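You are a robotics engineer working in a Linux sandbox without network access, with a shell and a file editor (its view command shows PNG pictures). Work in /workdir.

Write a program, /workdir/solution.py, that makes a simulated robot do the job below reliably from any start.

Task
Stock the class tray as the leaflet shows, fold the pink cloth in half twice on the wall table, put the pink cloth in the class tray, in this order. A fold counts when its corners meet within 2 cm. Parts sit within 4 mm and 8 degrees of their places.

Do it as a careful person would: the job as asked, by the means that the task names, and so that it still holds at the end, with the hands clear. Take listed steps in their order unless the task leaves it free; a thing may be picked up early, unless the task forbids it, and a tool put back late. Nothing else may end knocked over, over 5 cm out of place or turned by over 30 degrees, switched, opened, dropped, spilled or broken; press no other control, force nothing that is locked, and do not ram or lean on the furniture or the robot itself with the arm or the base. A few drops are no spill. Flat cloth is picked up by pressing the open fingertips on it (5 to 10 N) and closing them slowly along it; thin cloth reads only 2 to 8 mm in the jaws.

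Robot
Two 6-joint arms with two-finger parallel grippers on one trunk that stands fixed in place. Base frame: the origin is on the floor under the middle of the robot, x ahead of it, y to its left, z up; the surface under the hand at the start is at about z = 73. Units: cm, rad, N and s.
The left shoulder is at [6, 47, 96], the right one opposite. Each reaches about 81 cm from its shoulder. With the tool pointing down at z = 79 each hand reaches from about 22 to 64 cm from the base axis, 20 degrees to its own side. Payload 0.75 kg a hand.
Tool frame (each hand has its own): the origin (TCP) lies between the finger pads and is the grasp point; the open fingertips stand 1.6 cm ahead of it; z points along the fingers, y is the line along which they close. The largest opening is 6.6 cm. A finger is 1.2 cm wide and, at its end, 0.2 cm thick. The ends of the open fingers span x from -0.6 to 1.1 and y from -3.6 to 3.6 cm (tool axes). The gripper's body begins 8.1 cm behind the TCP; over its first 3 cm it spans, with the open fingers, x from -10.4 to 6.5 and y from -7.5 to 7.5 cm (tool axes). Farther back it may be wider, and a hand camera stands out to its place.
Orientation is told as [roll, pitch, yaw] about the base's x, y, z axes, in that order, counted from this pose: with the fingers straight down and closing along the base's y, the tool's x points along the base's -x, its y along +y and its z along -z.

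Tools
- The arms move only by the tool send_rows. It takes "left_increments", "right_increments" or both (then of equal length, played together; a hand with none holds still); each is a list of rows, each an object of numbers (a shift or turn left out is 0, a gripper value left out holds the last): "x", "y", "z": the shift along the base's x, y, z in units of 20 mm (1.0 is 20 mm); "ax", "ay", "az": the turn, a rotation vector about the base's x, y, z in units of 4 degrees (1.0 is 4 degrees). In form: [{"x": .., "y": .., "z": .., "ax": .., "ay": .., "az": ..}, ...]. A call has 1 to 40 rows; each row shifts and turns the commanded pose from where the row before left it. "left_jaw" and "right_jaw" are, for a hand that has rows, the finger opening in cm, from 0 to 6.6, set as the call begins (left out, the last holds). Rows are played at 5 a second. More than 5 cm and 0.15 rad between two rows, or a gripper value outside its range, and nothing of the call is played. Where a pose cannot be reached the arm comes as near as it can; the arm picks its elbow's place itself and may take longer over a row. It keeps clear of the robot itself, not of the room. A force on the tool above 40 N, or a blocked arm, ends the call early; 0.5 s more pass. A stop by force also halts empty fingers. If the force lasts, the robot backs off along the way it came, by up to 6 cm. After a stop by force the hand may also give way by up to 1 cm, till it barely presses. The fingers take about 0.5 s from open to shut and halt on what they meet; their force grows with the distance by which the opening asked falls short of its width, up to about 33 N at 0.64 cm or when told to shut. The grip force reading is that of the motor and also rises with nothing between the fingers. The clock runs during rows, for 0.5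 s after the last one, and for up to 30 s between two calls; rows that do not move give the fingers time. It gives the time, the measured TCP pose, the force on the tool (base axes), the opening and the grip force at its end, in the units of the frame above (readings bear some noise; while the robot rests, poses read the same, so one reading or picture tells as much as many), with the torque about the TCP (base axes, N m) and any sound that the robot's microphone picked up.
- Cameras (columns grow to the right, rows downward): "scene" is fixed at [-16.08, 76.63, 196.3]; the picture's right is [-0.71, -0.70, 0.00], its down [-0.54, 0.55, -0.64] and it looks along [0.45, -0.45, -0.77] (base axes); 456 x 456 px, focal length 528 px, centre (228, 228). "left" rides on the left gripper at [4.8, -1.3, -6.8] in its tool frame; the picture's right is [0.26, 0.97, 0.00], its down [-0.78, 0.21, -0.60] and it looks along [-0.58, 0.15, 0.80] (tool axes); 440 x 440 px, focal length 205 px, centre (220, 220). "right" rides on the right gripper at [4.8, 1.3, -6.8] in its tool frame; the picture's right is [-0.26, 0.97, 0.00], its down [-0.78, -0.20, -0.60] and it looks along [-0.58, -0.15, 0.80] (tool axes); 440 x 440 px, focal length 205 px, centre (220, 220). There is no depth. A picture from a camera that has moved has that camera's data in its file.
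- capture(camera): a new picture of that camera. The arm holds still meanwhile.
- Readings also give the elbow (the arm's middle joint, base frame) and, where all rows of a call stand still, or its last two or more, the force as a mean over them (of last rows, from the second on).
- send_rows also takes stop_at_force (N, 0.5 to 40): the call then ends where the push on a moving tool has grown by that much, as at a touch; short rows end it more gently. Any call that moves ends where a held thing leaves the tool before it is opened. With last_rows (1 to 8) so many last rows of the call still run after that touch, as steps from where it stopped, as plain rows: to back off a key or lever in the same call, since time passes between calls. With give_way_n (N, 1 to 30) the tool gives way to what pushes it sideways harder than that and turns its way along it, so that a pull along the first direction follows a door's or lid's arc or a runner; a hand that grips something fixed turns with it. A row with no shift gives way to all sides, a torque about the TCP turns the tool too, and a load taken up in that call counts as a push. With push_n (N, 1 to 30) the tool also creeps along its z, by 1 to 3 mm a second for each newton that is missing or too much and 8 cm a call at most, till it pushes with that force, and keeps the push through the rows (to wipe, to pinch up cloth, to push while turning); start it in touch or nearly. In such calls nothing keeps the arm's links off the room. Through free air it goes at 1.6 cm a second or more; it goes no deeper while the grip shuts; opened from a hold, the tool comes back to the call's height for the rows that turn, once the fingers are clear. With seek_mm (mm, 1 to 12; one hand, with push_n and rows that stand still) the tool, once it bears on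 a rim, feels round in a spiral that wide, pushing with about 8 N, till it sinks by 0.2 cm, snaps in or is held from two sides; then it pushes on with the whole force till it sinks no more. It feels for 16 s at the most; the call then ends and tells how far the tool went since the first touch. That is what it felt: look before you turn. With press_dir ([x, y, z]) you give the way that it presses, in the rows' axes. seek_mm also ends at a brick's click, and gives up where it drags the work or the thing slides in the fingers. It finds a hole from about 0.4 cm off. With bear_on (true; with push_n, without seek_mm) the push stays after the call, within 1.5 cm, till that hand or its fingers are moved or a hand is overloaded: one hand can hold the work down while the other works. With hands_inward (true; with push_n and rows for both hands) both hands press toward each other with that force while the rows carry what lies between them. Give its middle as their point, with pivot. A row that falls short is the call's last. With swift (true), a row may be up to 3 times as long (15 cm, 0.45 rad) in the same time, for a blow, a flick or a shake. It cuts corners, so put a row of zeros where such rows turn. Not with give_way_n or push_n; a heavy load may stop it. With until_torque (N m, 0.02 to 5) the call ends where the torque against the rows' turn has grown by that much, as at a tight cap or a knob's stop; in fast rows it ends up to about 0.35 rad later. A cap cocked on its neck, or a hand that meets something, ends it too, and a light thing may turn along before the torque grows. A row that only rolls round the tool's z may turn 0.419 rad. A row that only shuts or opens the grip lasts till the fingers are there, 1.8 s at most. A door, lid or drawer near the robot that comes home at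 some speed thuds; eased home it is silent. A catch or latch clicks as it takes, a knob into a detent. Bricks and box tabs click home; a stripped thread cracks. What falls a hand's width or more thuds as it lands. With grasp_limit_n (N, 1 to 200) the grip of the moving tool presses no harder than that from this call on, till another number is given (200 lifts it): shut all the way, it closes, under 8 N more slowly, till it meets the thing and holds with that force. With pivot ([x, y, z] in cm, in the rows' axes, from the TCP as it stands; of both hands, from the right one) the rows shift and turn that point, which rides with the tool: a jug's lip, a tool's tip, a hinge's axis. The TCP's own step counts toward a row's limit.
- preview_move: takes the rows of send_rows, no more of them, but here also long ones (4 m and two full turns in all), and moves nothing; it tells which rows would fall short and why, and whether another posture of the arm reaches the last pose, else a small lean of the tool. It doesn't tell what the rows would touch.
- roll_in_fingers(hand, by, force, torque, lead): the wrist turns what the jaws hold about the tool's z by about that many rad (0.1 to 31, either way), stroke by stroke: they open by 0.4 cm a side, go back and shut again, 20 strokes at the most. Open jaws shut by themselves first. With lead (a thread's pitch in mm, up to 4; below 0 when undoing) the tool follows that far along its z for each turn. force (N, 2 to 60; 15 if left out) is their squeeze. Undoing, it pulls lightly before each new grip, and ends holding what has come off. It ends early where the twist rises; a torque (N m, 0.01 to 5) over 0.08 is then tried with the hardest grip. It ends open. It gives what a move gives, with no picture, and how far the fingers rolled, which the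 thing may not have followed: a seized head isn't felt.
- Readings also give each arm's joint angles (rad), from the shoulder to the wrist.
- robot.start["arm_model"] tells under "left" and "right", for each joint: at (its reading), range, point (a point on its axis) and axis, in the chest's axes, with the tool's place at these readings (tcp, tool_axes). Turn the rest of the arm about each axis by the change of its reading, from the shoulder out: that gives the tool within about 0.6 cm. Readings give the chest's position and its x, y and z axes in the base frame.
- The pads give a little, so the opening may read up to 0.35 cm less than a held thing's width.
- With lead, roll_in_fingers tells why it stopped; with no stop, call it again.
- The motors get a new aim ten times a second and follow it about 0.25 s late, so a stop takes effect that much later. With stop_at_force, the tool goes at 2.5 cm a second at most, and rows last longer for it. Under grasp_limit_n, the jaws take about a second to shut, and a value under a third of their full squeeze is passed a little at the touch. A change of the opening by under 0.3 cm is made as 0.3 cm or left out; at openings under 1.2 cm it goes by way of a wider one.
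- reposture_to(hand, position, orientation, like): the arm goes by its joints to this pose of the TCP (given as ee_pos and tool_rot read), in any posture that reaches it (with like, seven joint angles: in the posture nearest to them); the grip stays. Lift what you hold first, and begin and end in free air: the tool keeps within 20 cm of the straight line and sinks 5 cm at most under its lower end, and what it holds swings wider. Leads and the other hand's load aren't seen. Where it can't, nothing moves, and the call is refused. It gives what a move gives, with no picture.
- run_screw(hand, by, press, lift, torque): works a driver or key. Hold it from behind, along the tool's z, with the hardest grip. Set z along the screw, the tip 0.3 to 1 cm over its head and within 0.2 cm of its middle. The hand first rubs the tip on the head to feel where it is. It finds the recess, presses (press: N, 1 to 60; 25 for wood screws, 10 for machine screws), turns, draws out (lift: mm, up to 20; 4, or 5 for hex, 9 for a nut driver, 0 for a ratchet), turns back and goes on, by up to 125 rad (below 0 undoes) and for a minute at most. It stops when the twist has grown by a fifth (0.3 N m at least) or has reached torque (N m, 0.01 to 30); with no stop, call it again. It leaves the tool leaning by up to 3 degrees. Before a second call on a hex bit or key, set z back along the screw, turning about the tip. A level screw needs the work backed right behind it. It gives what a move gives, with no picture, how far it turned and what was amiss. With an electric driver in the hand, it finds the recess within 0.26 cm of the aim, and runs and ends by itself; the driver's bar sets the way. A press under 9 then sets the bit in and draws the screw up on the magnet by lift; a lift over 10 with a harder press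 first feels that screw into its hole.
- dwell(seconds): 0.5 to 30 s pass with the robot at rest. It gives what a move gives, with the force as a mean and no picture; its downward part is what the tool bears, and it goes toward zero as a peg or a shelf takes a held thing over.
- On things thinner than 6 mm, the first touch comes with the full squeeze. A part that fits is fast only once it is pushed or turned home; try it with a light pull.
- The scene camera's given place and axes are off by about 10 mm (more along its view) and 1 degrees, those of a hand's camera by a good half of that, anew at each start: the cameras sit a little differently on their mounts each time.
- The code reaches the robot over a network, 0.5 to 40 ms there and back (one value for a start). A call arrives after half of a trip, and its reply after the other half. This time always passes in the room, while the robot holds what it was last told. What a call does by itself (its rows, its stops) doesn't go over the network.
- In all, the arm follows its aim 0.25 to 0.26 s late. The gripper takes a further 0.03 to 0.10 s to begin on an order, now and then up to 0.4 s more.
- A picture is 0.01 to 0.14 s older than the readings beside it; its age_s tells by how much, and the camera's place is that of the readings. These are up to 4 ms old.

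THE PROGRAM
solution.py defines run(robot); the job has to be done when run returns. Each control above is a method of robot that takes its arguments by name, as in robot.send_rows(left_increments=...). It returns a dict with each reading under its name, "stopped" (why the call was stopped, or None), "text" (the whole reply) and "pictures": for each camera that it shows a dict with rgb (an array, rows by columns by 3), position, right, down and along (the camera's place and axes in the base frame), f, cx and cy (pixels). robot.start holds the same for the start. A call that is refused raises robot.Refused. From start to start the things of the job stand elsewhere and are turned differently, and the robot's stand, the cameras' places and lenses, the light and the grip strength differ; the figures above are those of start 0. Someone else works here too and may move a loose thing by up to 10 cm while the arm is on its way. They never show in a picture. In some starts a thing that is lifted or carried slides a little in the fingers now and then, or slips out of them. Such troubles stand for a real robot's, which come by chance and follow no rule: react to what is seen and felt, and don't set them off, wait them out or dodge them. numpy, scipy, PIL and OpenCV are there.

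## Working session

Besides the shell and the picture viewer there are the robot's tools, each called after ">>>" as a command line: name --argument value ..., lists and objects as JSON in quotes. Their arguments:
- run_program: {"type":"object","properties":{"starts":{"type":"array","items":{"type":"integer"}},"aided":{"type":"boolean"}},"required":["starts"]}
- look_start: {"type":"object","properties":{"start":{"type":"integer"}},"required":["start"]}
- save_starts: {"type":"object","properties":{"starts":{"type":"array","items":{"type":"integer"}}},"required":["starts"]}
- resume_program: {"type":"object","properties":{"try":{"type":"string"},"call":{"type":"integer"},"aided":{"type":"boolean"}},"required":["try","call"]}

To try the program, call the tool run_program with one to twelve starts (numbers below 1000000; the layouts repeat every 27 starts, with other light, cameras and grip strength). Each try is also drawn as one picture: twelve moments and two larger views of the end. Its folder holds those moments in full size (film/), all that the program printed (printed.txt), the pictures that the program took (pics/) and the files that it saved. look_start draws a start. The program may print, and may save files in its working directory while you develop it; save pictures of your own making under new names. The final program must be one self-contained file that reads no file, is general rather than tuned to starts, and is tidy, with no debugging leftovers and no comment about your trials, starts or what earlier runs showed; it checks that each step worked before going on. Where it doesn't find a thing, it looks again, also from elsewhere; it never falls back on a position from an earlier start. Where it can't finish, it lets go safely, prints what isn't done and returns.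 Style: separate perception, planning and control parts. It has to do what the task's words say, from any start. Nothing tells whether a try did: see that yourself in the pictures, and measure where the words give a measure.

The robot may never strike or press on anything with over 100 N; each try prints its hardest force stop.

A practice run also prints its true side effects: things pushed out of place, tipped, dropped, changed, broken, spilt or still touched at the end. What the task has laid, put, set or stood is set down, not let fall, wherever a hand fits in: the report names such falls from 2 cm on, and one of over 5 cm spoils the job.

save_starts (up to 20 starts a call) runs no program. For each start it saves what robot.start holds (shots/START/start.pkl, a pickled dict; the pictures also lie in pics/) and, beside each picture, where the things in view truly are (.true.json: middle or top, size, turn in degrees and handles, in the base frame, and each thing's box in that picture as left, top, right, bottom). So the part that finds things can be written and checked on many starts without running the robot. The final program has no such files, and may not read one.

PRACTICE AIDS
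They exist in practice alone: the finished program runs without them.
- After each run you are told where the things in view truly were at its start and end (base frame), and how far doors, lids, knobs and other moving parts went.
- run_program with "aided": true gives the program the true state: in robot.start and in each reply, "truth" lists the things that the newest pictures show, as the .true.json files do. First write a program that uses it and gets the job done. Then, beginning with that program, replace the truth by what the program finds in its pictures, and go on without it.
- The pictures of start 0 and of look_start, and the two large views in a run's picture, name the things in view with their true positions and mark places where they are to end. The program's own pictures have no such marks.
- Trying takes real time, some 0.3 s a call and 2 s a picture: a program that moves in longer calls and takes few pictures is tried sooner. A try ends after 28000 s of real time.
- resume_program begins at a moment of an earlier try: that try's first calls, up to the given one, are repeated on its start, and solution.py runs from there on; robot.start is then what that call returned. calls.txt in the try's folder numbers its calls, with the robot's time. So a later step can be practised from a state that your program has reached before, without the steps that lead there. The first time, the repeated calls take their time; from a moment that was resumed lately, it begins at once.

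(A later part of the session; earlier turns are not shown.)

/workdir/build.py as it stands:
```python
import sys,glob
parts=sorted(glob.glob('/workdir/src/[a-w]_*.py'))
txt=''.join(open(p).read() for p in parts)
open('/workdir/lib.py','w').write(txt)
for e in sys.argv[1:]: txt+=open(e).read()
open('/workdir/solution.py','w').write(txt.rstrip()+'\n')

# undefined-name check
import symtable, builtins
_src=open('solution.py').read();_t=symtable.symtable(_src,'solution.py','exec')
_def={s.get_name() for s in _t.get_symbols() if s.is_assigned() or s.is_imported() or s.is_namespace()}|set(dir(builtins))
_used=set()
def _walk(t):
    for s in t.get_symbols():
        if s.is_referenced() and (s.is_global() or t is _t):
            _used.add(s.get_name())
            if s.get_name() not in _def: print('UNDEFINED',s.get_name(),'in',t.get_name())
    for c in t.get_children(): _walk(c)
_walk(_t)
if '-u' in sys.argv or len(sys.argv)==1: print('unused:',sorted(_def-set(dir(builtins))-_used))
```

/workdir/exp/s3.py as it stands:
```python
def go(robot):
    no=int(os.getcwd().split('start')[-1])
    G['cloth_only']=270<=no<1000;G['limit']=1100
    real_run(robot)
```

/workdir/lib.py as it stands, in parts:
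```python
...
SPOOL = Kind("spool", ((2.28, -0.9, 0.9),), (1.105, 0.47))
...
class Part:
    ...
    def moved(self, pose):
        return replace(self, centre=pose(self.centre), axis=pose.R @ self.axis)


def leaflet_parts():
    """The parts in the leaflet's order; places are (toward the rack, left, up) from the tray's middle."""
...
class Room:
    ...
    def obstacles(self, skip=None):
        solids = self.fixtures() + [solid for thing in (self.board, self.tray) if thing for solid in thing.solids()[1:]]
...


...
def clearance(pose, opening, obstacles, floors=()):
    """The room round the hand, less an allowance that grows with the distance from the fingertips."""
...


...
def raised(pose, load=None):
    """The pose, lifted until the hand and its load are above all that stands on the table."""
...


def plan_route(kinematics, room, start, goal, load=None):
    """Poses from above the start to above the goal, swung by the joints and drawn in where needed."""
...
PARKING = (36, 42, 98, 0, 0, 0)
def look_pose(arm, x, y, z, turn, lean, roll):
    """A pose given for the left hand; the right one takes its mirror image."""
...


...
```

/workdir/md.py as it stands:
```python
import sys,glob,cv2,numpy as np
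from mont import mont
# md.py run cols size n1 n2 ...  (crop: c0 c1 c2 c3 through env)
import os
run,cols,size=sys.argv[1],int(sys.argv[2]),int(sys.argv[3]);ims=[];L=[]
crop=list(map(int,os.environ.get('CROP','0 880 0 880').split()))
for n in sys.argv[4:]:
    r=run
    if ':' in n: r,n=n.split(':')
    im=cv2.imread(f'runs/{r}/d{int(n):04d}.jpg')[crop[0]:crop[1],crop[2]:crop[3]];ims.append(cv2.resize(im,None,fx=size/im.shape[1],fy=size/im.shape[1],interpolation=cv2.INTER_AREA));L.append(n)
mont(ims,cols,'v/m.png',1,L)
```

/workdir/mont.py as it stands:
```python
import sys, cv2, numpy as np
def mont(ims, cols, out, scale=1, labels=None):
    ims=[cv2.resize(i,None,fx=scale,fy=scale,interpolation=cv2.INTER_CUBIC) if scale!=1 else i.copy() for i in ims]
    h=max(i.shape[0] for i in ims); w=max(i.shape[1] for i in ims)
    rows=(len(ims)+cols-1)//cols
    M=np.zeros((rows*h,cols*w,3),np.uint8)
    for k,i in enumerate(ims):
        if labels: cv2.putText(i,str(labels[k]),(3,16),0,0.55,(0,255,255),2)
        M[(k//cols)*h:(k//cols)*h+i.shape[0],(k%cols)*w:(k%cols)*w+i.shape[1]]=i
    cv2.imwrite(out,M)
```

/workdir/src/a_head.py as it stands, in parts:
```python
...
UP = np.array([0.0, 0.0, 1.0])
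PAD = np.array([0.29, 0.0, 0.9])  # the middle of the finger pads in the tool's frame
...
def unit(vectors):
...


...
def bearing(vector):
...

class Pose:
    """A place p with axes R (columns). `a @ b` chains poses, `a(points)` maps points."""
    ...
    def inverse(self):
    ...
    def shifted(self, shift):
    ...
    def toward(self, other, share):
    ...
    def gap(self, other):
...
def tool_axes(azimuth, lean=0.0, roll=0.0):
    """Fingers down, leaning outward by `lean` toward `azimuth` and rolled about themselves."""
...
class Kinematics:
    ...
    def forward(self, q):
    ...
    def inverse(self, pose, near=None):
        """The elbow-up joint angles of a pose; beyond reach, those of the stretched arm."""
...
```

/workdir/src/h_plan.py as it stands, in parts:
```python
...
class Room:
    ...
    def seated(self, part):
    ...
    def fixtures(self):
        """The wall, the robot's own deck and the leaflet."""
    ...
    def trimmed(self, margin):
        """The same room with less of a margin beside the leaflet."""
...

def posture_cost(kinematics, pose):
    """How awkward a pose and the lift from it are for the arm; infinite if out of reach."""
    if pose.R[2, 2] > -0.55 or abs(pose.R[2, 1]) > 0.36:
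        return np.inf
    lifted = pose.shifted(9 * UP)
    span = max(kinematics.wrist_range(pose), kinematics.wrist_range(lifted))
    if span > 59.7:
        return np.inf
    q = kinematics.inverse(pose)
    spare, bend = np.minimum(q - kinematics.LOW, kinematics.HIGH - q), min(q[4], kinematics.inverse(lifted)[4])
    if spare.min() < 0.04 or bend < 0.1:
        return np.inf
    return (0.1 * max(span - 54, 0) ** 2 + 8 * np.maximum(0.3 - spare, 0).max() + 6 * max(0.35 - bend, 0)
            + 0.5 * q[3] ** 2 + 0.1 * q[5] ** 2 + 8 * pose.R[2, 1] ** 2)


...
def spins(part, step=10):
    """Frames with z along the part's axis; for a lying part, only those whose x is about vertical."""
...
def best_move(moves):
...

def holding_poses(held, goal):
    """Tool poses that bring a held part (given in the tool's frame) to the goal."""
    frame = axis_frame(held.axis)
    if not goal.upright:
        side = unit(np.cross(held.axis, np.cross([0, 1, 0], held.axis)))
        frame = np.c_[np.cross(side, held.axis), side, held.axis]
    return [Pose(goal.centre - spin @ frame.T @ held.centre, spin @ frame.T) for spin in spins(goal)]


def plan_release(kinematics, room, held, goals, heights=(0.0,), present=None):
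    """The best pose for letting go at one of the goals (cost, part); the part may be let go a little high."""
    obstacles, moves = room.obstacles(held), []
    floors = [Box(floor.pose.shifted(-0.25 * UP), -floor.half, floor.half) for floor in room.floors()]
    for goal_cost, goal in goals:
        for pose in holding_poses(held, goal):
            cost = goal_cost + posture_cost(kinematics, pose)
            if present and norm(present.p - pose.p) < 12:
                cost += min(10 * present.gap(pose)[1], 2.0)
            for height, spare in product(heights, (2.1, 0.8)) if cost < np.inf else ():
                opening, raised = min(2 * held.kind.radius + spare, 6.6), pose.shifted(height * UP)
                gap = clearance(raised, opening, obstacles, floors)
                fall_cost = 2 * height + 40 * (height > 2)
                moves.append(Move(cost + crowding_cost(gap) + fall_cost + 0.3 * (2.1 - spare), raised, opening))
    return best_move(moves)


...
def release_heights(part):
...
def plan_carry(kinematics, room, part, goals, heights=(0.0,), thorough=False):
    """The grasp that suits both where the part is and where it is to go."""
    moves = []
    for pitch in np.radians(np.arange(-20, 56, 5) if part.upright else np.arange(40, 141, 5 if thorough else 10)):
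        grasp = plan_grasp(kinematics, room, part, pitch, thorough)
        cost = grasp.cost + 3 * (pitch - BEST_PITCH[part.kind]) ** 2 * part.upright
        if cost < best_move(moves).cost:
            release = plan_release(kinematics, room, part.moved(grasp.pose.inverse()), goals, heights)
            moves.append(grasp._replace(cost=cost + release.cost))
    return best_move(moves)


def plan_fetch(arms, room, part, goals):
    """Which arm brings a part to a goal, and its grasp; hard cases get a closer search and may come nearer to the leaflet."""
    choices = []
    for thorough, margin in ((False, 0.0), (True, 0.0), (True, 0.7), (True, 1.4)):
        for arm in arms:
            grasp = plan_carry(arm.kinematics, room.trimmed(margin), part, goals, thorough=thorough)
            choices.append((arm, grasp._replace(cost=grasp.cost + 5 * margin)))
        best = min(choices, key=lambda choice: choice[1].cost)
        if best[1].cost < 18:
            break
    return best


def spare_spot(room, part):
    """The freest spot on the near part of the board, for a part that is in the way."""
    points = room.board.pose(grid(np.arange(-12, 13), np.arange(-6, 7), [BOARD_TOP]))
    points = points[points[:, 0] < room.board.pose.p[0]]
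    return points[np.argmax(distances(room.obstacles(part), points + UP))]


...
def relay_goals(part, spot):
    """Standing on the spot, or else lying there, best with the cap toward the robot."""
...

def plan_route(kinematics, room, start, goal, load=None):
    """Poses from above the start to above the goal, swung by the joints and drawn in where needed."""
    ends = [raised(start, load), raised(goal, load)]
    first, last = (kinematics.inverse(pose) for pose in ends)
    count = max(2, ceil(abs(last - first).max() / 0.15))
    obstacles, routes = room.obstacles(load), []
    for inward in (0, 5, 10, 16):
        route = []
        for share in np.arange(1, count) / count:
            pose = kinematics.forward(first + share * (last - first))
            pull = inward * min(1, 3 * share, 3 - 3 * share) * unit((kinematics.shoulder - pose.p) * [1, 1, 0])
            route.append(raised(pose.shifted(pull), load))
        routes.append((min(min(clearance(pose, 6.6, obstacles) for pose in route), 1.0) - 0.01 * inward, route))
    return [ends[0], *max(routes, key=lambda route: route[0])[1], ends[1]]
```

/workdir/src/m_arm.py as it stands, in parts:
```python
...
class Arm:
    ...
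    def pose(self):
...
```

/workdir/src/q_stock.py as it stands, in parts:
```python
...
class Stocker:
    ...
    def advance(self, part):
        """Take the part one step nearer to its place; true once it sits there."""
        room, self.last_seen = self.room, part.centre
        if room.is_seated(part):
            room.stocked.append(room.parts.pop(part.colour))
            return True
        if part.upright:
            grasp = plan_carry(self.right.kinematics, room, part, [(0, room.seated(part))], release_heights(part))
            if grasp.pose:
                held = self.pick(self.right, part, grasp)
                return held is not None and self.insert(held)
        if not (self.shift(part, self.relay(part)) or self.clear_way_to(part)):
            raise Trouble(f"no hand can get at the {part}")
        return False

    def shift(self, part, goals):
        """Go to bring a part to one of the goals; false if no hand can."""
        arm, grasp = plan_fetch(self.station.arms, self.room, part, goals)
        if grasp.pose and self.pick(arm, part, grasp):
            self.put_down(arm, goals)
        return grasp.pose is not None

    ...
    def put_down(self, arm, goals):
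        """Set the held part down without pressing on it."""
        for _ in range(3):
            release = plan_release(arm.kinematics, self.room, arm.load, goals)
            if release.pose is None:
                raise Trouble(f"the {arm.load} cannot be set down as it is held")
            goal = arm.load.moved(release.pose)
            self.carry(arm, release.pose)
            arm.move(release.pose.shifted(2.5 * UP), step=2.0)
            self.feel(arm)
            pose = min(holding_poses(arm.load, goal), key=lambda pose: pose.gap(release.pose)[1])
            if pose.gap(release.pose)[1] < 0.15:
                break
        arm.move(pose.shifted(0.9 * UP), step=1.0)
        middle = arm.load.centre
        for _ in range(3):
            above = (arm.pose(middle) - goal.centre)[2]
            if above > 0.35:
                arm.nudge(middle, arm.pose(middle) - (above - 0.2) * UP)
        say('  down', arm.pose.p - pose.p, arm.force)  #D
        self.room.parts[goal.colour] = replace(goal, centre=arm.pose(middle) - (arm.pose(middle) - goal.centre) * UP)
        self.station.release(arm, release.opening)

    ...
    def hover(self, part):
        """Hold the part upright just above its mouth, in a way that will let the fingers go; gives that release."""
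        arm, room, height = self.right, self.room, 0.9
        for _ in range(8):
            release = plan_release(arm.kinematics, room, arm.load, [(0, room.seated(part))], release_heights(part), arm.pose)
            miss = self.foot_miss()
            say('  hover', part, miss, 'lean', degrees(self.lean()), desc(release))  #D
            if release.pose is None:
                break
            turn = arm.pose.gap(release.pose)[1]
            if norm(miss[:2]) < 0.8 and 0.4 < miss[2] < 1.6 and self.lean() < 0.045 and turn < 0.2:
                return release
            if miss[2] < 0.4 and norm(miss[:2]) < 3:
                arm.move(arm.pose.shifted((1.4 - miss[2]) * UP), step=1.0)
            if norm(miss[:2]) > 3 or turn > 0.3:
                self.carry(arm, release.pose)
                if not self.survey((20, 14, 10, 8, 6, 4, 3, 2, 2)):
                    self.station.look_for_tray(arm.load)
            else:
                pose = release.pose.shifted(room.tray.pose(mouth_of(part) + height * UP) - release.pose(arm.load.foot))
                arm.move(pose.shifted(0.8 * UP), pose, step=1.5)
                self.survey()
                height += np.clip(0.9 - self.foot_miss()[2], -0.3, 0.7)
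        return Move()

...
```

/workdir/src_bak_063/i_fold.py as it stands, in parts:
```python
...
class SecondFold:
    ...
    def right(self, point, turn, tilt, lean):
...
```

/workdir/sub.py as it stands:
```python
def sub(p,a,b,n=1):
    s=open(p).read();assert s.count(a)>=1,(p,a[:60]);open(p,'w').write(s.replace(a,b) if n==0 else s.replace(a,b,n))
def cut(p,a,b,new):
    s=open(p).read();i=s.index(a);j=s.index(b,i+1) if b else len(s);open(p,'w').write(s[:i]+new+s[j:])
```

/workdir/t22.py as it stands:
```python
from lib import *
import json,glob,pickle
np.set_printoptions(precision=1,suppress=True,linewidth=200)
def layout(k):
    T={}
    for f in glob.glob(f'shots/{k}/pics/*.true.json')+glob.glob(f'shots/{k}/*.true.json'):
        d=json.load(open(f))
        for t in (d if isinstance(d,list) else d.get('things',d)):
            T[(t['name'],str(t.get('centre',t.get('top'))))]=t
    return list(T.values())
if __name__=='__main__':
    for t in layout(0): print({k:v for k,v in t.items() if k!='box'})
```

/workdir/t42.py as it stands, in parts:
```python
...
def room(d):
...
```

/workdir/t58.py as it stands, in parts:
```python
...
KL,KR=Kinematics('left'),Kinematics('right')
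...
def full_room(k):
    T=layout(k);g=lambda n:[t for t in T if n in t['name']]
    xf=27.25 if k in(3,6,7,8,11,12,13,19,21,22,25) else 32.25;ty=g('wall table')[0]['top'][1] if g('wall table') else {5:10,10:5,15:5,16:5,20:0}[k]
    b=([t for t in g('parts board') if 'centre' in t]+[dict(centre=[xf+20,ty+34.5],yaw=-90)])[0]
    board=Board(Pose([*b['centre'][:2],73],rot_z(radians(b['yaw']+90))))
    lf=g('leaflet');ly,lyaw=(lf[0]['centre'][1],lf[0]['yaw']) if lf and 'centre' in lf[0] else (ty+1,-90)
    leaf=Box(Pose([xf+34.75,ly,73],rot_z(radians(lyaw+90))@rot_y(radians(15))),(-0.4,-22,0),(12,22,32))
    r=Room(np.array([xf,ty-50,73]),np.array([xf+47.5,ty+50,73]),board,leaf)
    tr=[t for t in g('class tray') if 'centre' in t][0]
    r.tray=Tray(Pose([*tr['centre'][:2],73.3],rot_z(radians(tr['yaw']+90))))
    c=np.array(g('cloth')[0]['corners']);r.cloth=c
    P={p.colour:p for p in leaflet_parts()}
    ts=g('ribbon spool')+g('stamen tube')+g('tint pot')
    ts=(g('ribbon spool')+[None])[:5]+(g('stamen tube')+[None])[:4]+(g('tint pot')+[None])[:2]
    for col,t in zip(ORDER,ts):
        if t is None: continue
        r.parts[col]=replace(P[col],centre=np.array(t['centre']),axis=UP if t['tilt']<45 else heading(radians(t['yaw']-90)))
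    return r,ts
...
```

View /workdir/v/m.png

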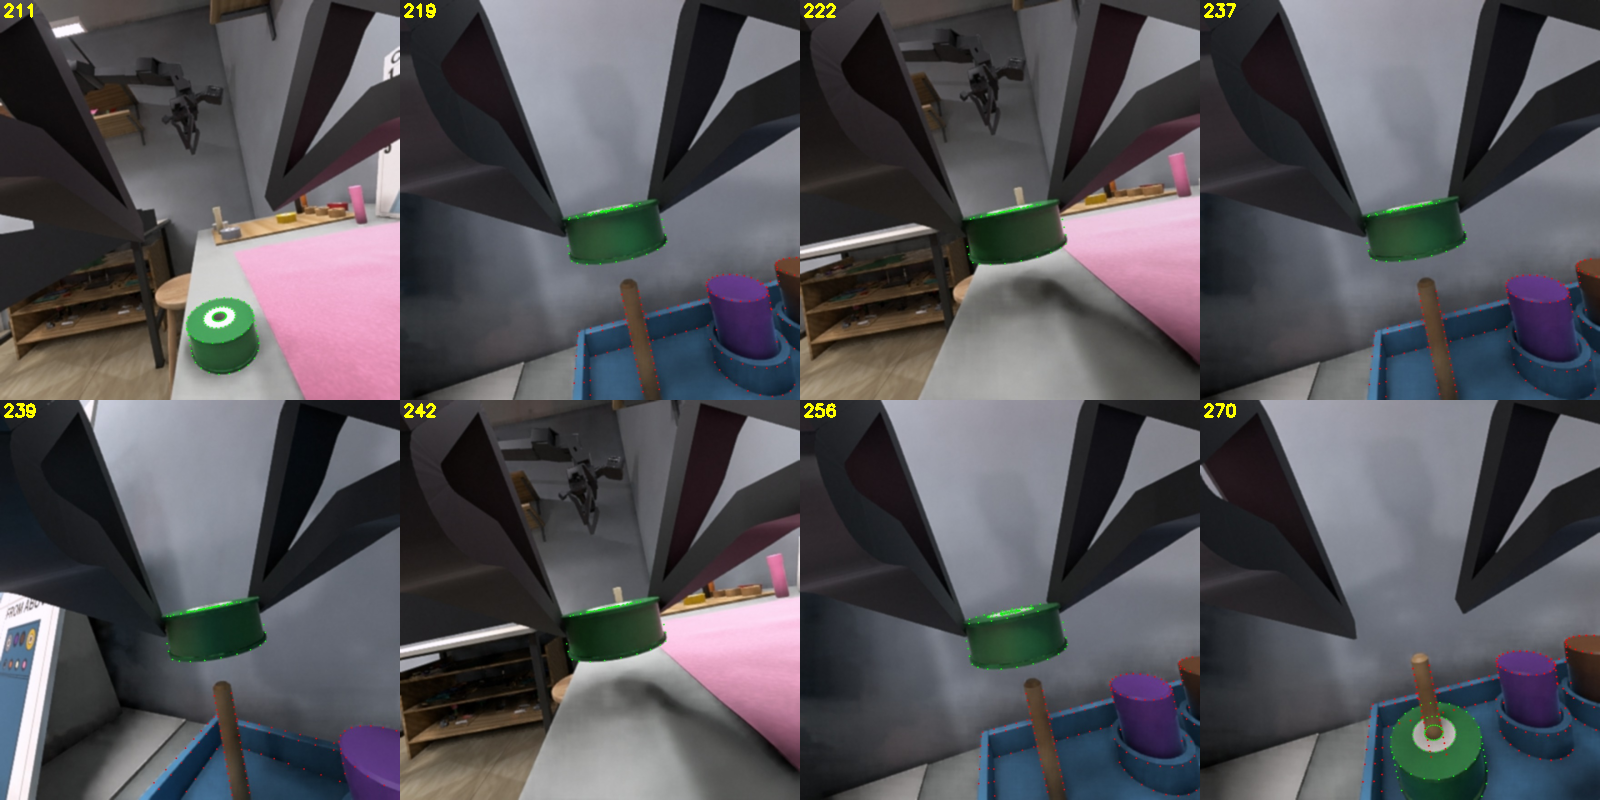

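```bash
cd /workdir && python md.py x 4 400 087_start132:272 087_start132:281 087_start132:288 087_start132:290 2>&1 | tail -2; sed -n 268,292p runs/087_start132/calls.txt | cut -c1-200; sed -n 160,200p runs/087_start132/out.txt | grep -E "hover|SHORT|LOST" | cut -c1-150
```

```text
268 355.3 s send_rows
269 356.7 s send_rows
270 356.7 s capture
271 359.9 s send_rows
272 360.0 s capture
273 361.5 s send_rows
274 361.6 s capture
275 362.9 s send_rows
276 364.7 s send_rows
277 365.8 s send_rows
278 366.9 s send_rows
279 371.1 s send_rows
280 372.7 s send_rows
281 372.7 s capture
282 373.9 s send_rows
283 374.6 s send_rows
284 375.8 s send_rows
285 377.3 s send_rows
286 381.5 s send_rows
287 385.4 s send_rows
288 385.5 s capture
289 387.2 s send_rows
290 387.3 s capture
291 388.6 s send_rows
292 390.4 s send_rows
  hover white spool [-40.18  38.92  -4.  ] lean 1.21 cost 4.6 lean 36 az 29 open 5.4
  hover white spool [0.   0.21 2.12] lean 0.96 cost 5.1 lean 35 az 30 open 5.4
  hover white spool [-0.11  0.01  0.87] lean 0.15 cost 5.1 lean 35 az 31 open 5.4
```

View /workdir/v/m.png

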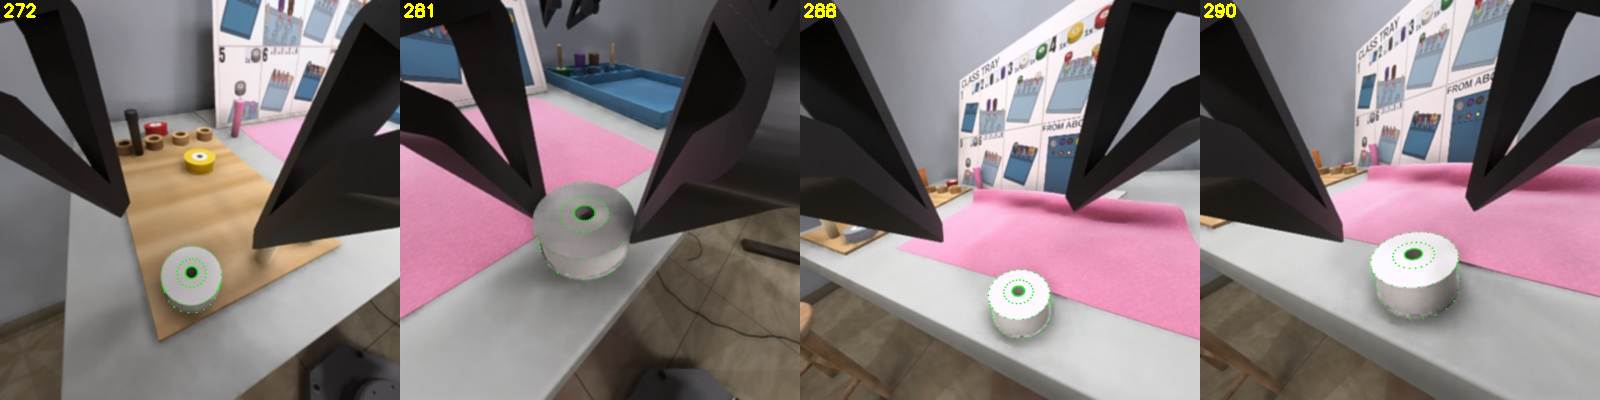

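```bash
cd /workdir && cat > t61.py <<'E'
from t58 import *
r,ts=full_room(24);r.parts={}
print(r.leaflet.pose.p)
def P(c,lean,az):
    R=tool_axes(radians(az),radians(lean));return Pose(np.array(c)-R@PAD,R)
s=raised(P([73.15,-23.29,74.7],55,0));g=P([35.3,3.9,73.9],35,40);g=g.shifted(-5*g.R[:,2])
route=plan_route(KR,r,s,g)
for a,b in zip(route,route[1:]):
    print(b.p,round(degrees(bearing(b.R[:,2]))),np.array([clearance(a.toward(b,t),6.6,r.obstacles()) for t in (0.25,0.5,0.75,1)]))
E
python build.py >/dev/null; python t61.py; python build.py exp/dbg.py exp/s3.py
```

```text
[76.7  6.5 87. ]
[ 66.3 -15.1  83.5] 8 [ 0.3 -0.4  0.1  1.8]
[58.9 -8.3 83.6] 16 [2.7 4.2 5.9 7.5]
[50.6 -3.2 83.6] 24 [7.5 7.5 7.5 7.5]
[41.8  0.2 83.6] 32 [7.5 7.5 7.5 7.5]
[32.9  1.9 83.6] 40 [7.5 7.5 7.5 6.7]
```

```bash
cd /workdir && python - <<'E'
from sub import *
f='src/h_plan.py'
sub(f,"    if pose.R[2, 2] > -0.55 or abs(pose.R[2, 1]) > 0.36:","    if pose.R[2, 2] > -0.45 or abs(pose.R[2, 1]) > 0.36:")
sub(f,"    for pitch in np.radians(np.arange(-20, 56, 5) if part.upright else np.arange(40, 141, 5 if thorough else 10)):",
"    for pitch in np.radians(np.arange(-20, 56 if thorough else 51, 5) if part.upright else np.arange(40, 141, 5 if thorough else 10)):")
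sub('t58.py',"{5:10,10:5,","{5:10,10:0,")
sub('t58.py',"else (ty+1,-90)","else {3:(4.0,-91),19:(7.7,-91),1:(7.2,-90),4:(6.7,-91)}.get(k,(ty+0.5,-90))")
E
python build.py >/dev/null; cat > t62.py <<'E'
from t58 import *
for k in map(int,sys.argv[1:]):
    r,ts=full_room(k);r.parts={};out=[]
    for p in leaflet_parts():
        spot=np.r_[r.cloth.mean(0)[:2]-[5,0],73.1] if p.kind is not SPOOL else np.array([r.low[0]+3.3,0,73])
        spot[1]=0
        part=replace(p,centre=spot+p.kind.half*UP,axis=UP)
        g=plan_carry(KR,r,part,[(0,r.seated(part))],release_heights(part))
        if g.pose:
            m=plan_release(KR,r,part.moved(g.pose.inverse()),[(0,r.seated(part))],release_heights(part))
            out.append(f"{g.cost:.0f}({degrees(acos(-m.pose.R[2,2])):.0f},{degrees(bearing(m.pose.R[:,2])):.0f})" if g.cost>7.5 else '.')
        else: out.append('INF')
        r.stocked.append(p)
    print(k,r.tray.pose.p[:2],round(r.leaflet.pose.p[1]-21,1),*out,flush=True)
E
(python t62.py $(seq 0 13) > /tmp/a.txt &  python t62.py $(seq 14 26) > /tmp/b.txt; wait); cat /tmp/a.txt /tmp/b.txt
```

```text
0 [ 53.4 -29.7] -15.5 . . . . . . . . . . .
1 [ 58.3 -30.8] -13.8 . . 9(45,-0) . . . . . . . .
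2 [ 57.  -24.6] -10.5 . . 13(50,10) . 8(45,30) . . . . . .
3 [ 51.9 -31.5] -17.2 . . . . . . . . . . .
4 [ 55.1 -29.8] -14.5 . . 8(40,-0) . . . . . . . .
5 [ 58.  -25.3] -9.5 . . 11(50,10) . . . . . . . .
6 [ 54.1 -35.1] -20.5 . . . . . . . . . . .
7 [ 54.5 -26.7] -10.5 . . 9(50,-0) . . . . . . . .
8 [ 51.4 -34. ] -20.5 . . . . . . . . . . .
9 [ 55.5 -29.2] -15.5 . . 9(40,10) . . . . . . . .
10 [ 57.  -39.4] -20.5 . . . . . . . . . . .
11 [ 49.5 -26.5] -11.6 . . . . . . . . . . .
12 [ 48.2 -35.5] -20.5 . . . . . . . . . . .
13 [ 49.8 -35. ] -20.5 . . . . . . . . . . .
14 [ 54.  -28.9] -15.5 . . 8(40,-0) . . . . . . . .
15 [ 54.5 -29.3] -15.8 . . 9(40,10) . . . . . . . .
16 [ 54.7 -30.2] -14.5 . . . . . . . . . . .
17 [ 54.4 -28.9] -15.5 . . 8(40,10) . . . . . . . .
18 [ 52.3 -29.8] -15.5 . . . . . . . . . . .
19 [ 53.6 -26.7] -13.5 . . 12(40,60) . . . . . . . .
20 [ 53.2 -34.8] -19.2 . . . . . . . . . . .
21 [ 46.9 -35.1] -20.4 . . . . . . . . . . .
22 [ 54.3 -24.3] -9.5 . . 12(40,50) . . . . . . . .
23 [ 55.7 -20.7] -5.5 . . 19(50,20) . 9(50,10) . . . . . .
24 [ 59.7 -28.8] -14.5 . . 15(50,10) . 9(45,20) . . . . . .
25 [ 55.2 -39.7] -25.5 . . . . . . . . . . .
26 [ 59.5 -29.4] -15.5 . . 15(50,10) . 9(45,20) . . . . . .
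```

```bash
cd /workdir && grep -hE "pick right green" runs/087_start*/out.txt | cut -c1-110; for s in 109 111 112 117 120 122 123 125 127 130 134; do echo "$s: $(grep -cE '^pick' runs/087_start$s/out.txt) picks; $(grep -cE 'blocked' runs/087_start$s/out.txt) blocked; $(grep -cE 'NONE' runs/087_start$s/out.txt) none; $(grep -E 'TROUBLE|JAM|UNFOLD|SHORT' runs/087_start$s/out.txt | cut -c1-80 | tr '\n' ';')"; done; python t47.py 087 2>&1 | tail -14; python t51.py 087 2>&1 | tail -14
```

```text
pick right green spool [35.1  -7.86 73.9 ] [-0.  0.  1.] cost 8.9 lean 45 az 130 open 6.6
pick right green spool [30.08 -1.97 73.9 ] [0. 0. 1.] cost 6.4 lean 35 az 140 open 6.6
pick right green spool [35.82 -2.28 73.9 ] [ 0. -0.  1.] cost 7.3 lean 40 az 120 open 6.6
pick right green spool [35.49 -2.04 73.9 ] [ 0. -0.  1.] cost 7.4 lean 40 az 120 open 6.6
pick right green spool [30.3  -2.08 73.9 ] [-0.  0.  1.] cost 3.7 lean 20 az 60 open 6.6
pick right green spool [35.25 -2.14 73.9 ] [-0. -0.  1.] cost 7.3 lean 40 az 120 open 6.6
pick right green spool [35.69 -2.01 73.9 ] [-0. -0.  1.] cost 8.4 lean 40 az 120 open 6.6
pick right green spool [35.48  3.99 73.9 ] [ 0. -0.  1.] cost 7.3 lean 40 az 100 open 6.6
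pick right green spool [31.19 -2.11 73.9 ] [-0. -0.  1.] cost 10.3 lean 40 az 130 open 6.6
pick right green spool [30.22 -2.02 73.9 ] [0. 0. 1.] cost 10.1 lean 35 az 140 open 6.6
pick right green spool [35.17  4.01 73.9 ] [0. 0. 1.] cost 11.7 lean 55 az 100 open 6.6
pick right green spool [35.43  3.97 73.9 ] [0. 0. 1.] cost 11.9 lean 55 az 100 open 6.6
pick right green spool [35.39  3.93 73.9 ] [ 0. -0.  1.] cost 12.1 lean 55 az 100 open 6.6
pick right green spool [35.78 -1.95 73.9 ] [-0.  0.  1.] cost 14.3 lean 50 az -0 open 6.6
109: 23 picks; 0 blocked; 0 none; 
111: 22 picks; 0 blocked; 0 none; 
112: 22 picks; 1 blocked; 0 none; TROUBLE scoop;
117: 22 picks; 1 blocked; 0 none; 
120: 22 picks; 0 blocked; 0 none; 
122: 24 picks; 0 blocked; 0 none; TROUBLE 268 red spool the red spool is not where it was;
123: 23 picks; 0 blocked; 0 none; TROUBLE 121 brown pot the brown pot is not where it was;
125: 22 picks; 0 blocked; 0 none; 
127: 25 picks; 0 blocked; 0 none; TROUBLE 436 orange tube the orange tube is not where it was;TROUBLE scoop;TROUBLE scoop;TROUBLE scoop;
130: 23 picks; 0 blocked; 0 none; TROUBLE 201 white spool the white spool is not where it was;
134: 25 picks; 0 blocked; 0 none; 
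087_109  1 hang [ 12.2  12.3  12.5  12.1] strip [-0.3  0.7] x [ 0.6 -0.5  0.1] y [-0.3  0.0 -1.2] 1.3 tray [ 0.4 -0.5 -0.8] [-0.2 -0.2  0.1] 1.2 0.27
087_111  1 hang [ 12.5  12.6  12.7  12.5] strip [-0.1  0.0] x [ 0.5 -0.7 -0.6] y [-0.1  0.7  0.0] 1.4 tray [ 0.2 -0.3 -0.8] [ 0.0 -0.1  0.1] 1.0 0.25
087_112  1 hang [ 12.5  12.6  12.7  12.6] strip [-0.1  0.0] x [ 0.9 -0.1  0.8] y [ 0.0  0.0 -0.4] 1.0 tray [ 0.6  0.4  0.0] [ 0.1  0.6  0.8] 0.9 0.20
087_117  1 hang [ 12.3  12.3  12.3  12.2] strip [-0.5  0.3] x [ 1.0  0.0  0.4] y [-0.4  0.1 -0.3] 1.1 tray [ 0.5 -0.3 -0.5] [-0.2  0.2  0.3] 1.1 0.26
087_120  1 hang [ 12.6  12.3  12.7  12.6] strip [ 0.5 -0.3] x [ 0.3 -1.1 -1.1] y [ 0.6  1.0  0.4] 1.5 tray [ 0.3 -0.1 -0.7] [ 0.2  0.0  0.1] 1.0 0.34
087_122  1 hang [ 12.3  12.4  12.6  12.4] strip [-0.5  0.2] x [ 0.9 -0.7  0.2] y [-0.4  0.8  0.1] 2.0 tray [ 0.4 -0.5 -0.9] [-0.1  0.5  0.5] 1.4 0.24
087_123  1 hang [ 12.3  12.4  12.7  12.4] strip [-0.7  0.2] x [ 0.7  0.1  0.2] y [-0.6 -0.2 -0.8] 0.9 tray [ 0.3 -0.1 -0.5] [-0.2 -0.7 -0.8] 1.0 0.25
087_125  1 hang [ 12.4  12.4  12.4  12.4] strip [-0.6  0.2] x [ 1.0  0.0  0.7] y [-0.5  0.1 -0.6] 1.2 tray [ 0.5 -0.2 -0.5] [-0.2 -0.3 -0.1] 1.0 0.24
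087_127  1 hang [ 12.4  12.5  12.7  12.5] strip [-0.1 -0.5] x [ 0.5 -0.3 -0.3] y [-0.2  0.0 -0.4] 0.8 tray [ 0.4 -0.2 -0.6] [-0.3 -0.3 -0.3] 1.0 0.32
087_130  1 hang [ 12.4  12.5  12.2  12.5] strip [-0.4  0.3] x [ 0.9 -0.4  0.7] y [-0.4  0.4 -0.3] 1.5 tray [ 1.7  1.2  0.9] [-1.7 -0.8 -1.0] 2.4 0.20
087_132  0 ble: the red spool is nowhere to be seen
087_134  1 hang [ 12.4  12.5  12.6  12.5] strip [-0.3  0.1] x [ 0.7  0.0  0.4] y [-0.2  0.1 -0.6] 0.8 tray [ 0.3 -0.2 -0.6] [-0.1  0.0  0.0] 0.9 0.24
087 111 xf 27.25 fe-0.45 W 33.6/33.1 | yaw -2 over [ 1.1  1.1] mat [ 0.6  1.1] z0.0 est 1.1 0.9 | yaw -2 over [ 1.8  1.6] mat [ 1.3  1.8] z-0.4 est 1.6 1.6 flap 1.5 H-A -0.9
087 112 xf 32.25 fe-0.45 W 33.6/33.0 | yaw -1 over [ 0.6  0.9] mat [ 0.6  1.5] z0.0 est 1.0 0.8 | yaw -2 over [ 1.8  1.9] mat [ 1.3  2.2] z-0.6 est 1.8 1.5 flap 1.5 H-A -0.1
087 117 xf 32.25 fe-0.45 W 33.4/32.9 | yaw -2 over [ 0.9  1.4] mat [ 0.5  1.5] z-0.2 est 1.2 0.9 | yaw -3 over [ 1.9  2.1] mat [ 1.2  2.2] z-0.7 est 1.8 1.5 flap 1.6 H-A -0.3
087 120 xf 27.25 fe-0.45 W 33.7/33.0 | yaw -0 over [ 1.6  1.6] mat [ 1.2  1.5] z-0.3 est 1.7 1.3 | yaw -0 over [ 1.6  1.6] mat [ 1.2  1.5] z-0.3 est 1.7 1.3 flap 1.3 H-A -1.2
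087 122 xf 32.25 fe-0.25 W 33.4/32.9 | yaw -2 over [ 0.4  0.9] mat [-0.1  0.7] z0.1 est 1.1 0.3 | yaw -3 over [ 1.2  1.6] mat [ 0.7  1.6] z-0.2 est 1.8 1.2 flap 1.5 H-A -0.7
087 123 xf 32.25 fe+0.15 W 33.6/33.1 | yaw -2 over [ 2.1  1.9] mat [ 1.9  2.5] z-0.7 est 1.6 2.0 | yaw -2 over [ 2.1  1.9] mat [ 1.9  2.5] z-0.7 est 1.6 2.0 flap 2.6 H-A -0.2
087 125 xf 32.25 fe-0.45 W 33.5/33.0 | yaw -3 over [ 1.1  1.4] mat [ 0.6  1.5] z-0.2 est 1.4 0.9 | yaw -4 over [ 1.9  2.1] mat [ 1.4  2.3] z-0.7 est 2.0 1.7 flap 1.5 H-A -0.2
087 127 xf 27.25 fe+0.35 W 33.5/32.9 | yaw -2 over [ 1.4  1.4] mat [ 0.8  1.3] z-0.3 est 1.4 1.0 | yaw -2 over [ 1.6  1.6] mat [ 1.1  1.6] z-0.3 est 1.6 1.3 flap 2.3 H-A -0.6
087 130 xf 27.25 fe-0.45 W 33.4/32.9 | yaw -2 over [ 1.1  1.4] mat [ 0.5  1.4] z-0.3 est 1.6 0.9 | yaw -2 over [ 1.4  1.8] mat [ 1.0  1.8] z-0.4 est 1.9 1.4 flap 1.0 H-A -0.3
Traceback (most recent call last):
  File "/workdir/t51.py", line 11, in <module>
    for l in (S[0],S[-1]):
              ~^^^
IndexError: list index out of range
```

```bash
cd /workdir && python - <<'E'
from sub import *
f='src/h_plan.py'
sub(f,"np.arange(-20, 56 if thorough else 51, 5)","np.arange(-20, 56, 5)")
cut(f,"def plan_route(","",'''def tightness(route, solids):
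    """How much the hand crowds the solids anywhere along a route."""
    total = 0.0
    for here, there in zip(route, route[1:]):
        count = ceil(here.gap(there)[0] / 2.0 + 0.1)
        total += sum(max(2.0 - clearance(here.toward(there, (step + 0.5) / count), 6.6, solids), 0) ** 3 for step in range(count))
    return total


def plan_route(kinematics, room, start, goal, load=None):
    """Poses from above the start to above the goal, swung by the joints and drawn in where needed."""
    ends = [raised(start, load), raised(goal, load)]
    first, last = (kinematics.inverse(pose) for pose in ends)
    count = max(2, ceil(abs(last - first).max() / 0.15))
    routes = []
    for inward, haste in ((0, 3), (5, 3), (10, 3), (16, 3), (10, 8), (16, 8)):
        route = []
        for share in np.arange(1, count) / count:
            pose = kinematics.forward(first + share * (last - first))
            pull = inward * min(1, haste * share, haste * (1 - share)) * unit((kinematics.shoulder - pose.p) * [1, 1, 0])
            route.append(raised(pose.shifted(pull), load))
        route = [ends[0], *route, ends[1]]
        routes.append((tightness(route, room.fixtures()) + 0.02 * inward * haste, route))
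        if routes[-1][0] < 1.0:
            break
    return min(routes, key=lambda route: route[0])[1]


''')
E
python build.py >/dev/null; python t61.py; cat > t63.py <<'E'
from t58 import *
import time
def minc(route,r): return min(clearance(a.toward(b,t),6.6,r.fixtures()) for a,b in zip(route,route[1:]) for t in np.linspace(0,1,9))
def minq4(K,route):
    q=K.inverse(route[0]);m=9
    for a,b in zip(route,route[1:]):
        for t in np.linspace(0,1,9): q=K.inverse(a.toward(b,t),q);m=min(m,q[4])
    return m
for k in map(int,sys.argv[1:]):
    r,ts=full_room(k);out=[]
    R=tool_axes(radians(40),radians(35));nxt=Pose([r.low[0]+3,0,75]-5*R[:,2],R)
    for p in leaflet_parts():
        spot=np.r_[r.cloth.mean(0)[0]-5,0,73.1] if p.kind is not SPOOL else np.array([r.low[0]+3.3,0,73])
        todo=[]
        if p.colour in r.parts:
            part=r.parts[p.colour];goals=relay_goals(part,spot)
            A=namedtuple('A','kinematics');_,g=plan_fetch([A(KL)],r,part,goals)
            if g.pose:
                held=part.moved(g.pose.inverse());m=plan_release(KL,r,held,goals)
                park=look_pose(A(KL),*PARKING)
                todo+=[(KL,'Lin',park,g.pose,None),(KL,'Lout',g.pose,m.pose,held)]
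            else: out.append(p.colour+':INF')
            del r.parts[p.colour]
        part=replace(p,centre=spot+p.kind.half*UP,axis=UP)
        g=plan_carry(KR,r,part,[(0,r.seated(part))],release_heights(part));held=part.moved(g.pose.inverse())
        m=plan_release(KR,r,held,[(0,r.seated(part))],release_heights(part))
        todo+=[(KR,'Rin',g.pose,m.pose,held),(KR,'Rout',m.pose,nxt,None)]
        for K,tag,a,b,l in todo:
            ro=plan_route(K,r,a,b,l);c=minc(ro,r);e=min(clearance(x,6.6,r.fixtures()) for x in (ro[0],ro[-1]));q=minq4(K,ro)
            if c<min(e,1.0)-0.15 or q<0.1: out.append(f'{p.colour}{tag}:{c:.1f}/{e:.1f}q{q:.2f}')
        r.stocked.append(p)
    print(k,*out,flush=True)
E
time (python t63.py $(seq 0 13) > /tmp/a.txt &  python t63.py $(seq 14 26) > /tmp/b.txt; wait); cat /tmp/a.txt /tmp/b.txt
```

```text
[76.7  6.5 87. ]
[ 61.  -17.9  83.5] 8 [1.6 1.8 4.  6.7]
[ 50.8 -14.2  83.6] 16 [6.8 6.6 6.4 6.4]
[ 43.5 -10.2  83.6] 24 [6.4 6.4 6.6 6.9]
[38.2 -4.6 83.6] 32 [7.5 7.5 7.5 7.5]
[32.9  1.9 83.6] 40 [7.5 7.5 7.5 6.7]
0
1
2
3
4
5
6
7
8
9
10
11
12
13
14
15
16
17
18
19
20
21
22
23
24 greyRout:2.0/2.6q0.02
25
26 greyRout:1.7/2.2q0.02 blackLout:-0.0/0.3q0.46
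real	4m8.085s
user	7m44.134s
sys	0m0.082s
```

```bash
cd /workdir && python - <<'E'
from sub import *
f='src/h_plan.py'
cut(f,"def plan_fetch(","def spare_spot(",'''def plan_closely(plan, kinematics, room, *details):
    """The best move that a planner finds; hard cases get a closer search and may come nearer to the leaflet."""
    moves = []
    for thorough, margin in ((False, 0.0), (True, 0.0), (True, 0.7), (True, 1.4)):
        move = plan(kinematics, room.trimmed(margin), *details, thorough=thorough)
        moves.append(move._replace(cost=move.cost + 5 * margin))
        if best_move(moves).cost < 18:
            break
    return best_move(moves)


''')
sub(f,"def holding_poses(held, goal):","def holding_poses(held, goal, step=10):")
sub(f,"for spin in spins(goal)]","for spin in spins(goal, step)]")
sub(f,"heights=(0.0,), present=None):","heights=(0.0,), present=None, thorough=False):")
sub(f,"        for pose in holding_poses(held, goal):\n            cost = goal_cost","        for pose in holding_poses(held, goal, 5 if thorough and goal.upright else 10):\n            cost = goal_cost")
sub(f,"part.moved(grasp.pose.inverse()), goals, heights)","part.moved(grasp.pose.inverse()), goals, heights, thorough=thorough)")
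sub(f,"""        route = [ends[0], *route, ends[1]]
        routes.append((tightness(route, room.fixtures()) + 0.02 * inward * haste, route))""",
"""        straight_wrists = sum(q[4] < 0.15 or abs(q[3]) > 1.8 for q in map(kinematics.inverse, route))
        route = [ends[0], *route, ends[1]]
        routes.append((tightness(route, room.fixtures()) + 0.02 * inward * haste + 2 * straight_wrists * (inward > 0), route))""")
f='src/q_stock.py'
sub(f,"grasp = plan_carry(self.right.kinematics, room, part,","grasp = plan_closely(plan_carry, self.right.kinematics, room, part,")
sub(f,"        arm, grasp = plan_fetch(self.station.arms, self.room, part, goals)\n","        grasps = {arm: plan_closely(plan_carry, arm.kinematics, self.room, part, goals) for arm in self.station.arms}\n        arm, grasp = min(grasps.items(), key=lambda choice: choice[1].cost)\n")
sub(f,"release = plan_release(arm.kinematics, self.room, arm.load, goals)","release = plan_closely(plan_release, arm.kinematics, self.room, arm.load, goals)")
sub(f,"pose = min(holding_poses(arm.load, goal), key","pose = min(holding_poses(arm.load, goal, 5), key")
sub(f,"            release = plan_release(arm.kinematics, room, arm.load, [(0, room.seated(part))], release_heights(part), arm.pose)","            release = plan_closely(plan_release, arm.kinematics, room, arm.load, [(0, room.seated(part))], release_heights(part), arm.pose)")
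sub('t63.py',"_,g=plan_fetch([A(KL)],r,part,goals)","g=plan_closely(plan_carry,KL,r,part,goals)")
E
python build.py >/dev/null; python t63.py 24 & python t63.py 26; wait; python build.py exp/dbg.py exp/s3.py; sed -n '/^pick left purple pot \[49/,/^pick right purple/p' runs/087_start132/out.txt | cut -c1-150; sed -n '/^pick left red spool \[69.54/,$p' runs/087_start132/out.txt | sed -n '15,48p' | cut -c1-150
```

```text
24
26 blackLout:-0.0/0.3q0.46
pick left purple pot [49.26 26.   74.41] [ 0. -1.  0.] cost 2.9 lean 41 az 78 open 4.8
  81 sight [49.21 25.93 74.98] fit 0.66 t-e [ 0.19  0.67 -0.68] 89
  83 sight [48.82 25.97 75.66] fit 0.68 t-e [ 0.58  0.63 -1.36] 89
  at [ 0.05 -0.04 -0.03]
  width 0.00 20.30 [ 0.3  -0.23  0.69]
TROUBLE 87 purple pot the fingers did not get hold of the purple pot
  searched purple pot [49.26 26.   74.41] [56.44 26.46 74.43]
pick left purple pot [56.44 26.46 74.43] [ 0.11 -0.99  0.02] cost 11.4 lean 13 az 48 open 4.8
  99 sight [56.52 26.43 74.36] fit 0.95 t-e [-0.02  0.67 -0.06] 89
  101 sight [56.56 26.32 74.26] fit 0.80 t-e [-0.06  0.78  0.04] 89
  at [ 0.02 -0.07  0.1 ]
  width 2.48 26.80 [ 0.07 -0.12  0.12]
  109 held [41.92  0.14 77.04] fit 0.74 0.10 [0.46 0.06 0.99] t-e [ 0.48  0.66 -0.04] 94
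  down [ 0.05 -0.03  0.26] [ 6.4 -8.1 -1. ]
pick left purple pot [42.08  0.2  74.45] [-1.  0.  0.] cost 2.2 lean 50 az -0 open 4.8
  115 sight [42.35  0.1  74.35] fit 0.93 t-e [0.25 0.5  0.05] 89
  117 sight [42.3   0.04 74.38] fit 0.89 t-e [0.3  0.56 0.02] 89
  at [ 0.09 -0.07  0.09]
  width 2.55 26.80 [ 0.01 -0.07  0.02]
  126 held [42.19  0.11 77.59] fit 0.92 0.11 [0.78 0.02 1.61] t-e [ 0.31  0.69 -0.19] 2
  down [ 0.   -0.03  0.26] [ 7.2 -5.  -0.8]
pick right purple pot [42.07  0.22 75.22] [0. 0. 1.] cost 3.5 lean 45 az 10 open 4.8
  down [ 0.05 -0.14  0.3 ] [-5.   8.9  4.6]
pick right red spool [35.32  3.86 73.9 ] [0. 0. 1.] cost 7.7 lean 55 az 100 open 6.6
  363 sight [35.45  3.61 74.27] fit 0.93 t-e [ 0.25  0.59 -0.27] 0
  365 sight [35.46  3.64 74.21] fit 0.88 t-e [ 0.24  0.56 -0.21] 0
  at [-0.03 -0.06  0.12]
  width 4.48 26.50 [ 0.01 -0.17  0.05]
  hover red spool [-39.92  23.11  -5.17] lean 0.61 cost 3.7 lean 54 az 0 open 5.4
  371 held [ 73.   -23.2   82.35] fit 0.73 0.16 [ 0.99 -0.01  1.72] t-e [0.2  0.9  0.15] 2
    REL spool [-0.14 -0.08  0.41] [59.4, -29.0] -95.00 0.71
  hover red spool [-0.3   0.14  1.73] lean 3.66 NONE
  375 held [35.2   3.97 77.37] fit 0.81 0.28 [ 0.8  -0.02  1.93] t-e [0.1  0.53 0.03] 89
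  down [-0.03 -0.02  0.17] [ -4.3 -11.7   4.9]
pick left red spool [35.25  3.96 75.28] [-0.77 -0.64  0.  ] cost 2.3 lean 41 az 28 open 6.6
  382 sight [35.07  4.06 75.46] fit 0.83 t-e [ 0.23  0.44 -0.06] 89
  384 sight [35.25  4.09 75.24] fit 0.83 t-e [0.05 0.41 0.16] 89
  at [-0.06 -0.13  0.1 ]
  width 4.48 25.90 [-0.05 -0.16  0.13]
  392 held [35.6   4.18 76.53] fit 0.90 0.44 [0.41 0.02 0.6 ] t-e [ 0.3   0.52 -0.23] 4
  down [ 0.13 -0.29  0.45] [ 7.6 -1.6  3.2]
pick right red spool [35.44  3.72 73.9 ] [-0. -0.  1.] cost 7.8 lean 55 az 100 open 6.6
  401 sight [35.56  3.6  74.23] fit 0.90 t-e [ 0.24  0.5  -0.23] 0
  403 sight [35.56  3.58 74.21] fit 0.88 t-e [ 0.24  0.52 -0.21] 0
  at [-0.07  0.03  0.13]
  width 4.33 26.80 [0.03 0.06 0.19]
  hover red spool [-40.06  23.1   -4.55] lean 0.22 cost 4.1 lean 55 az 0 open 5.4
  409 held [ 73.22 -23.29  82.39] fit 0.71 0.08 [1.22 0.01 1.54] t-e [0.28 0.89 0.11] 0
    REL spool [-0.09 -0.11  0.38] [59.4, -29.0] -95.00 0.70
  hover red spool [-0.04  0.08  1.78] lean 4.59 NONE
  413 held [35.37  4.05 77.54] fit 0.86 0.21 [ 1.23 -0.    1.75] t-e [-0.07  0.45  0.16] 86
  down [ 0.01 -0.23  0.35] [ -5.1 -11.6   3.8]
pick left red spool [35.29  3.75 75.28] [-0.77 -0.64 -0.  ] cost 2.4 lean 41 az 28 open 6.6
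  420 sight [35.29  3.75 75.28] fit 0.71 t-e [-0.79  0.95  0.02] 93
TROUBLE 420 red spool the red spool is not where it was
  searched red spool [35.29  3.75 75.28] None
```

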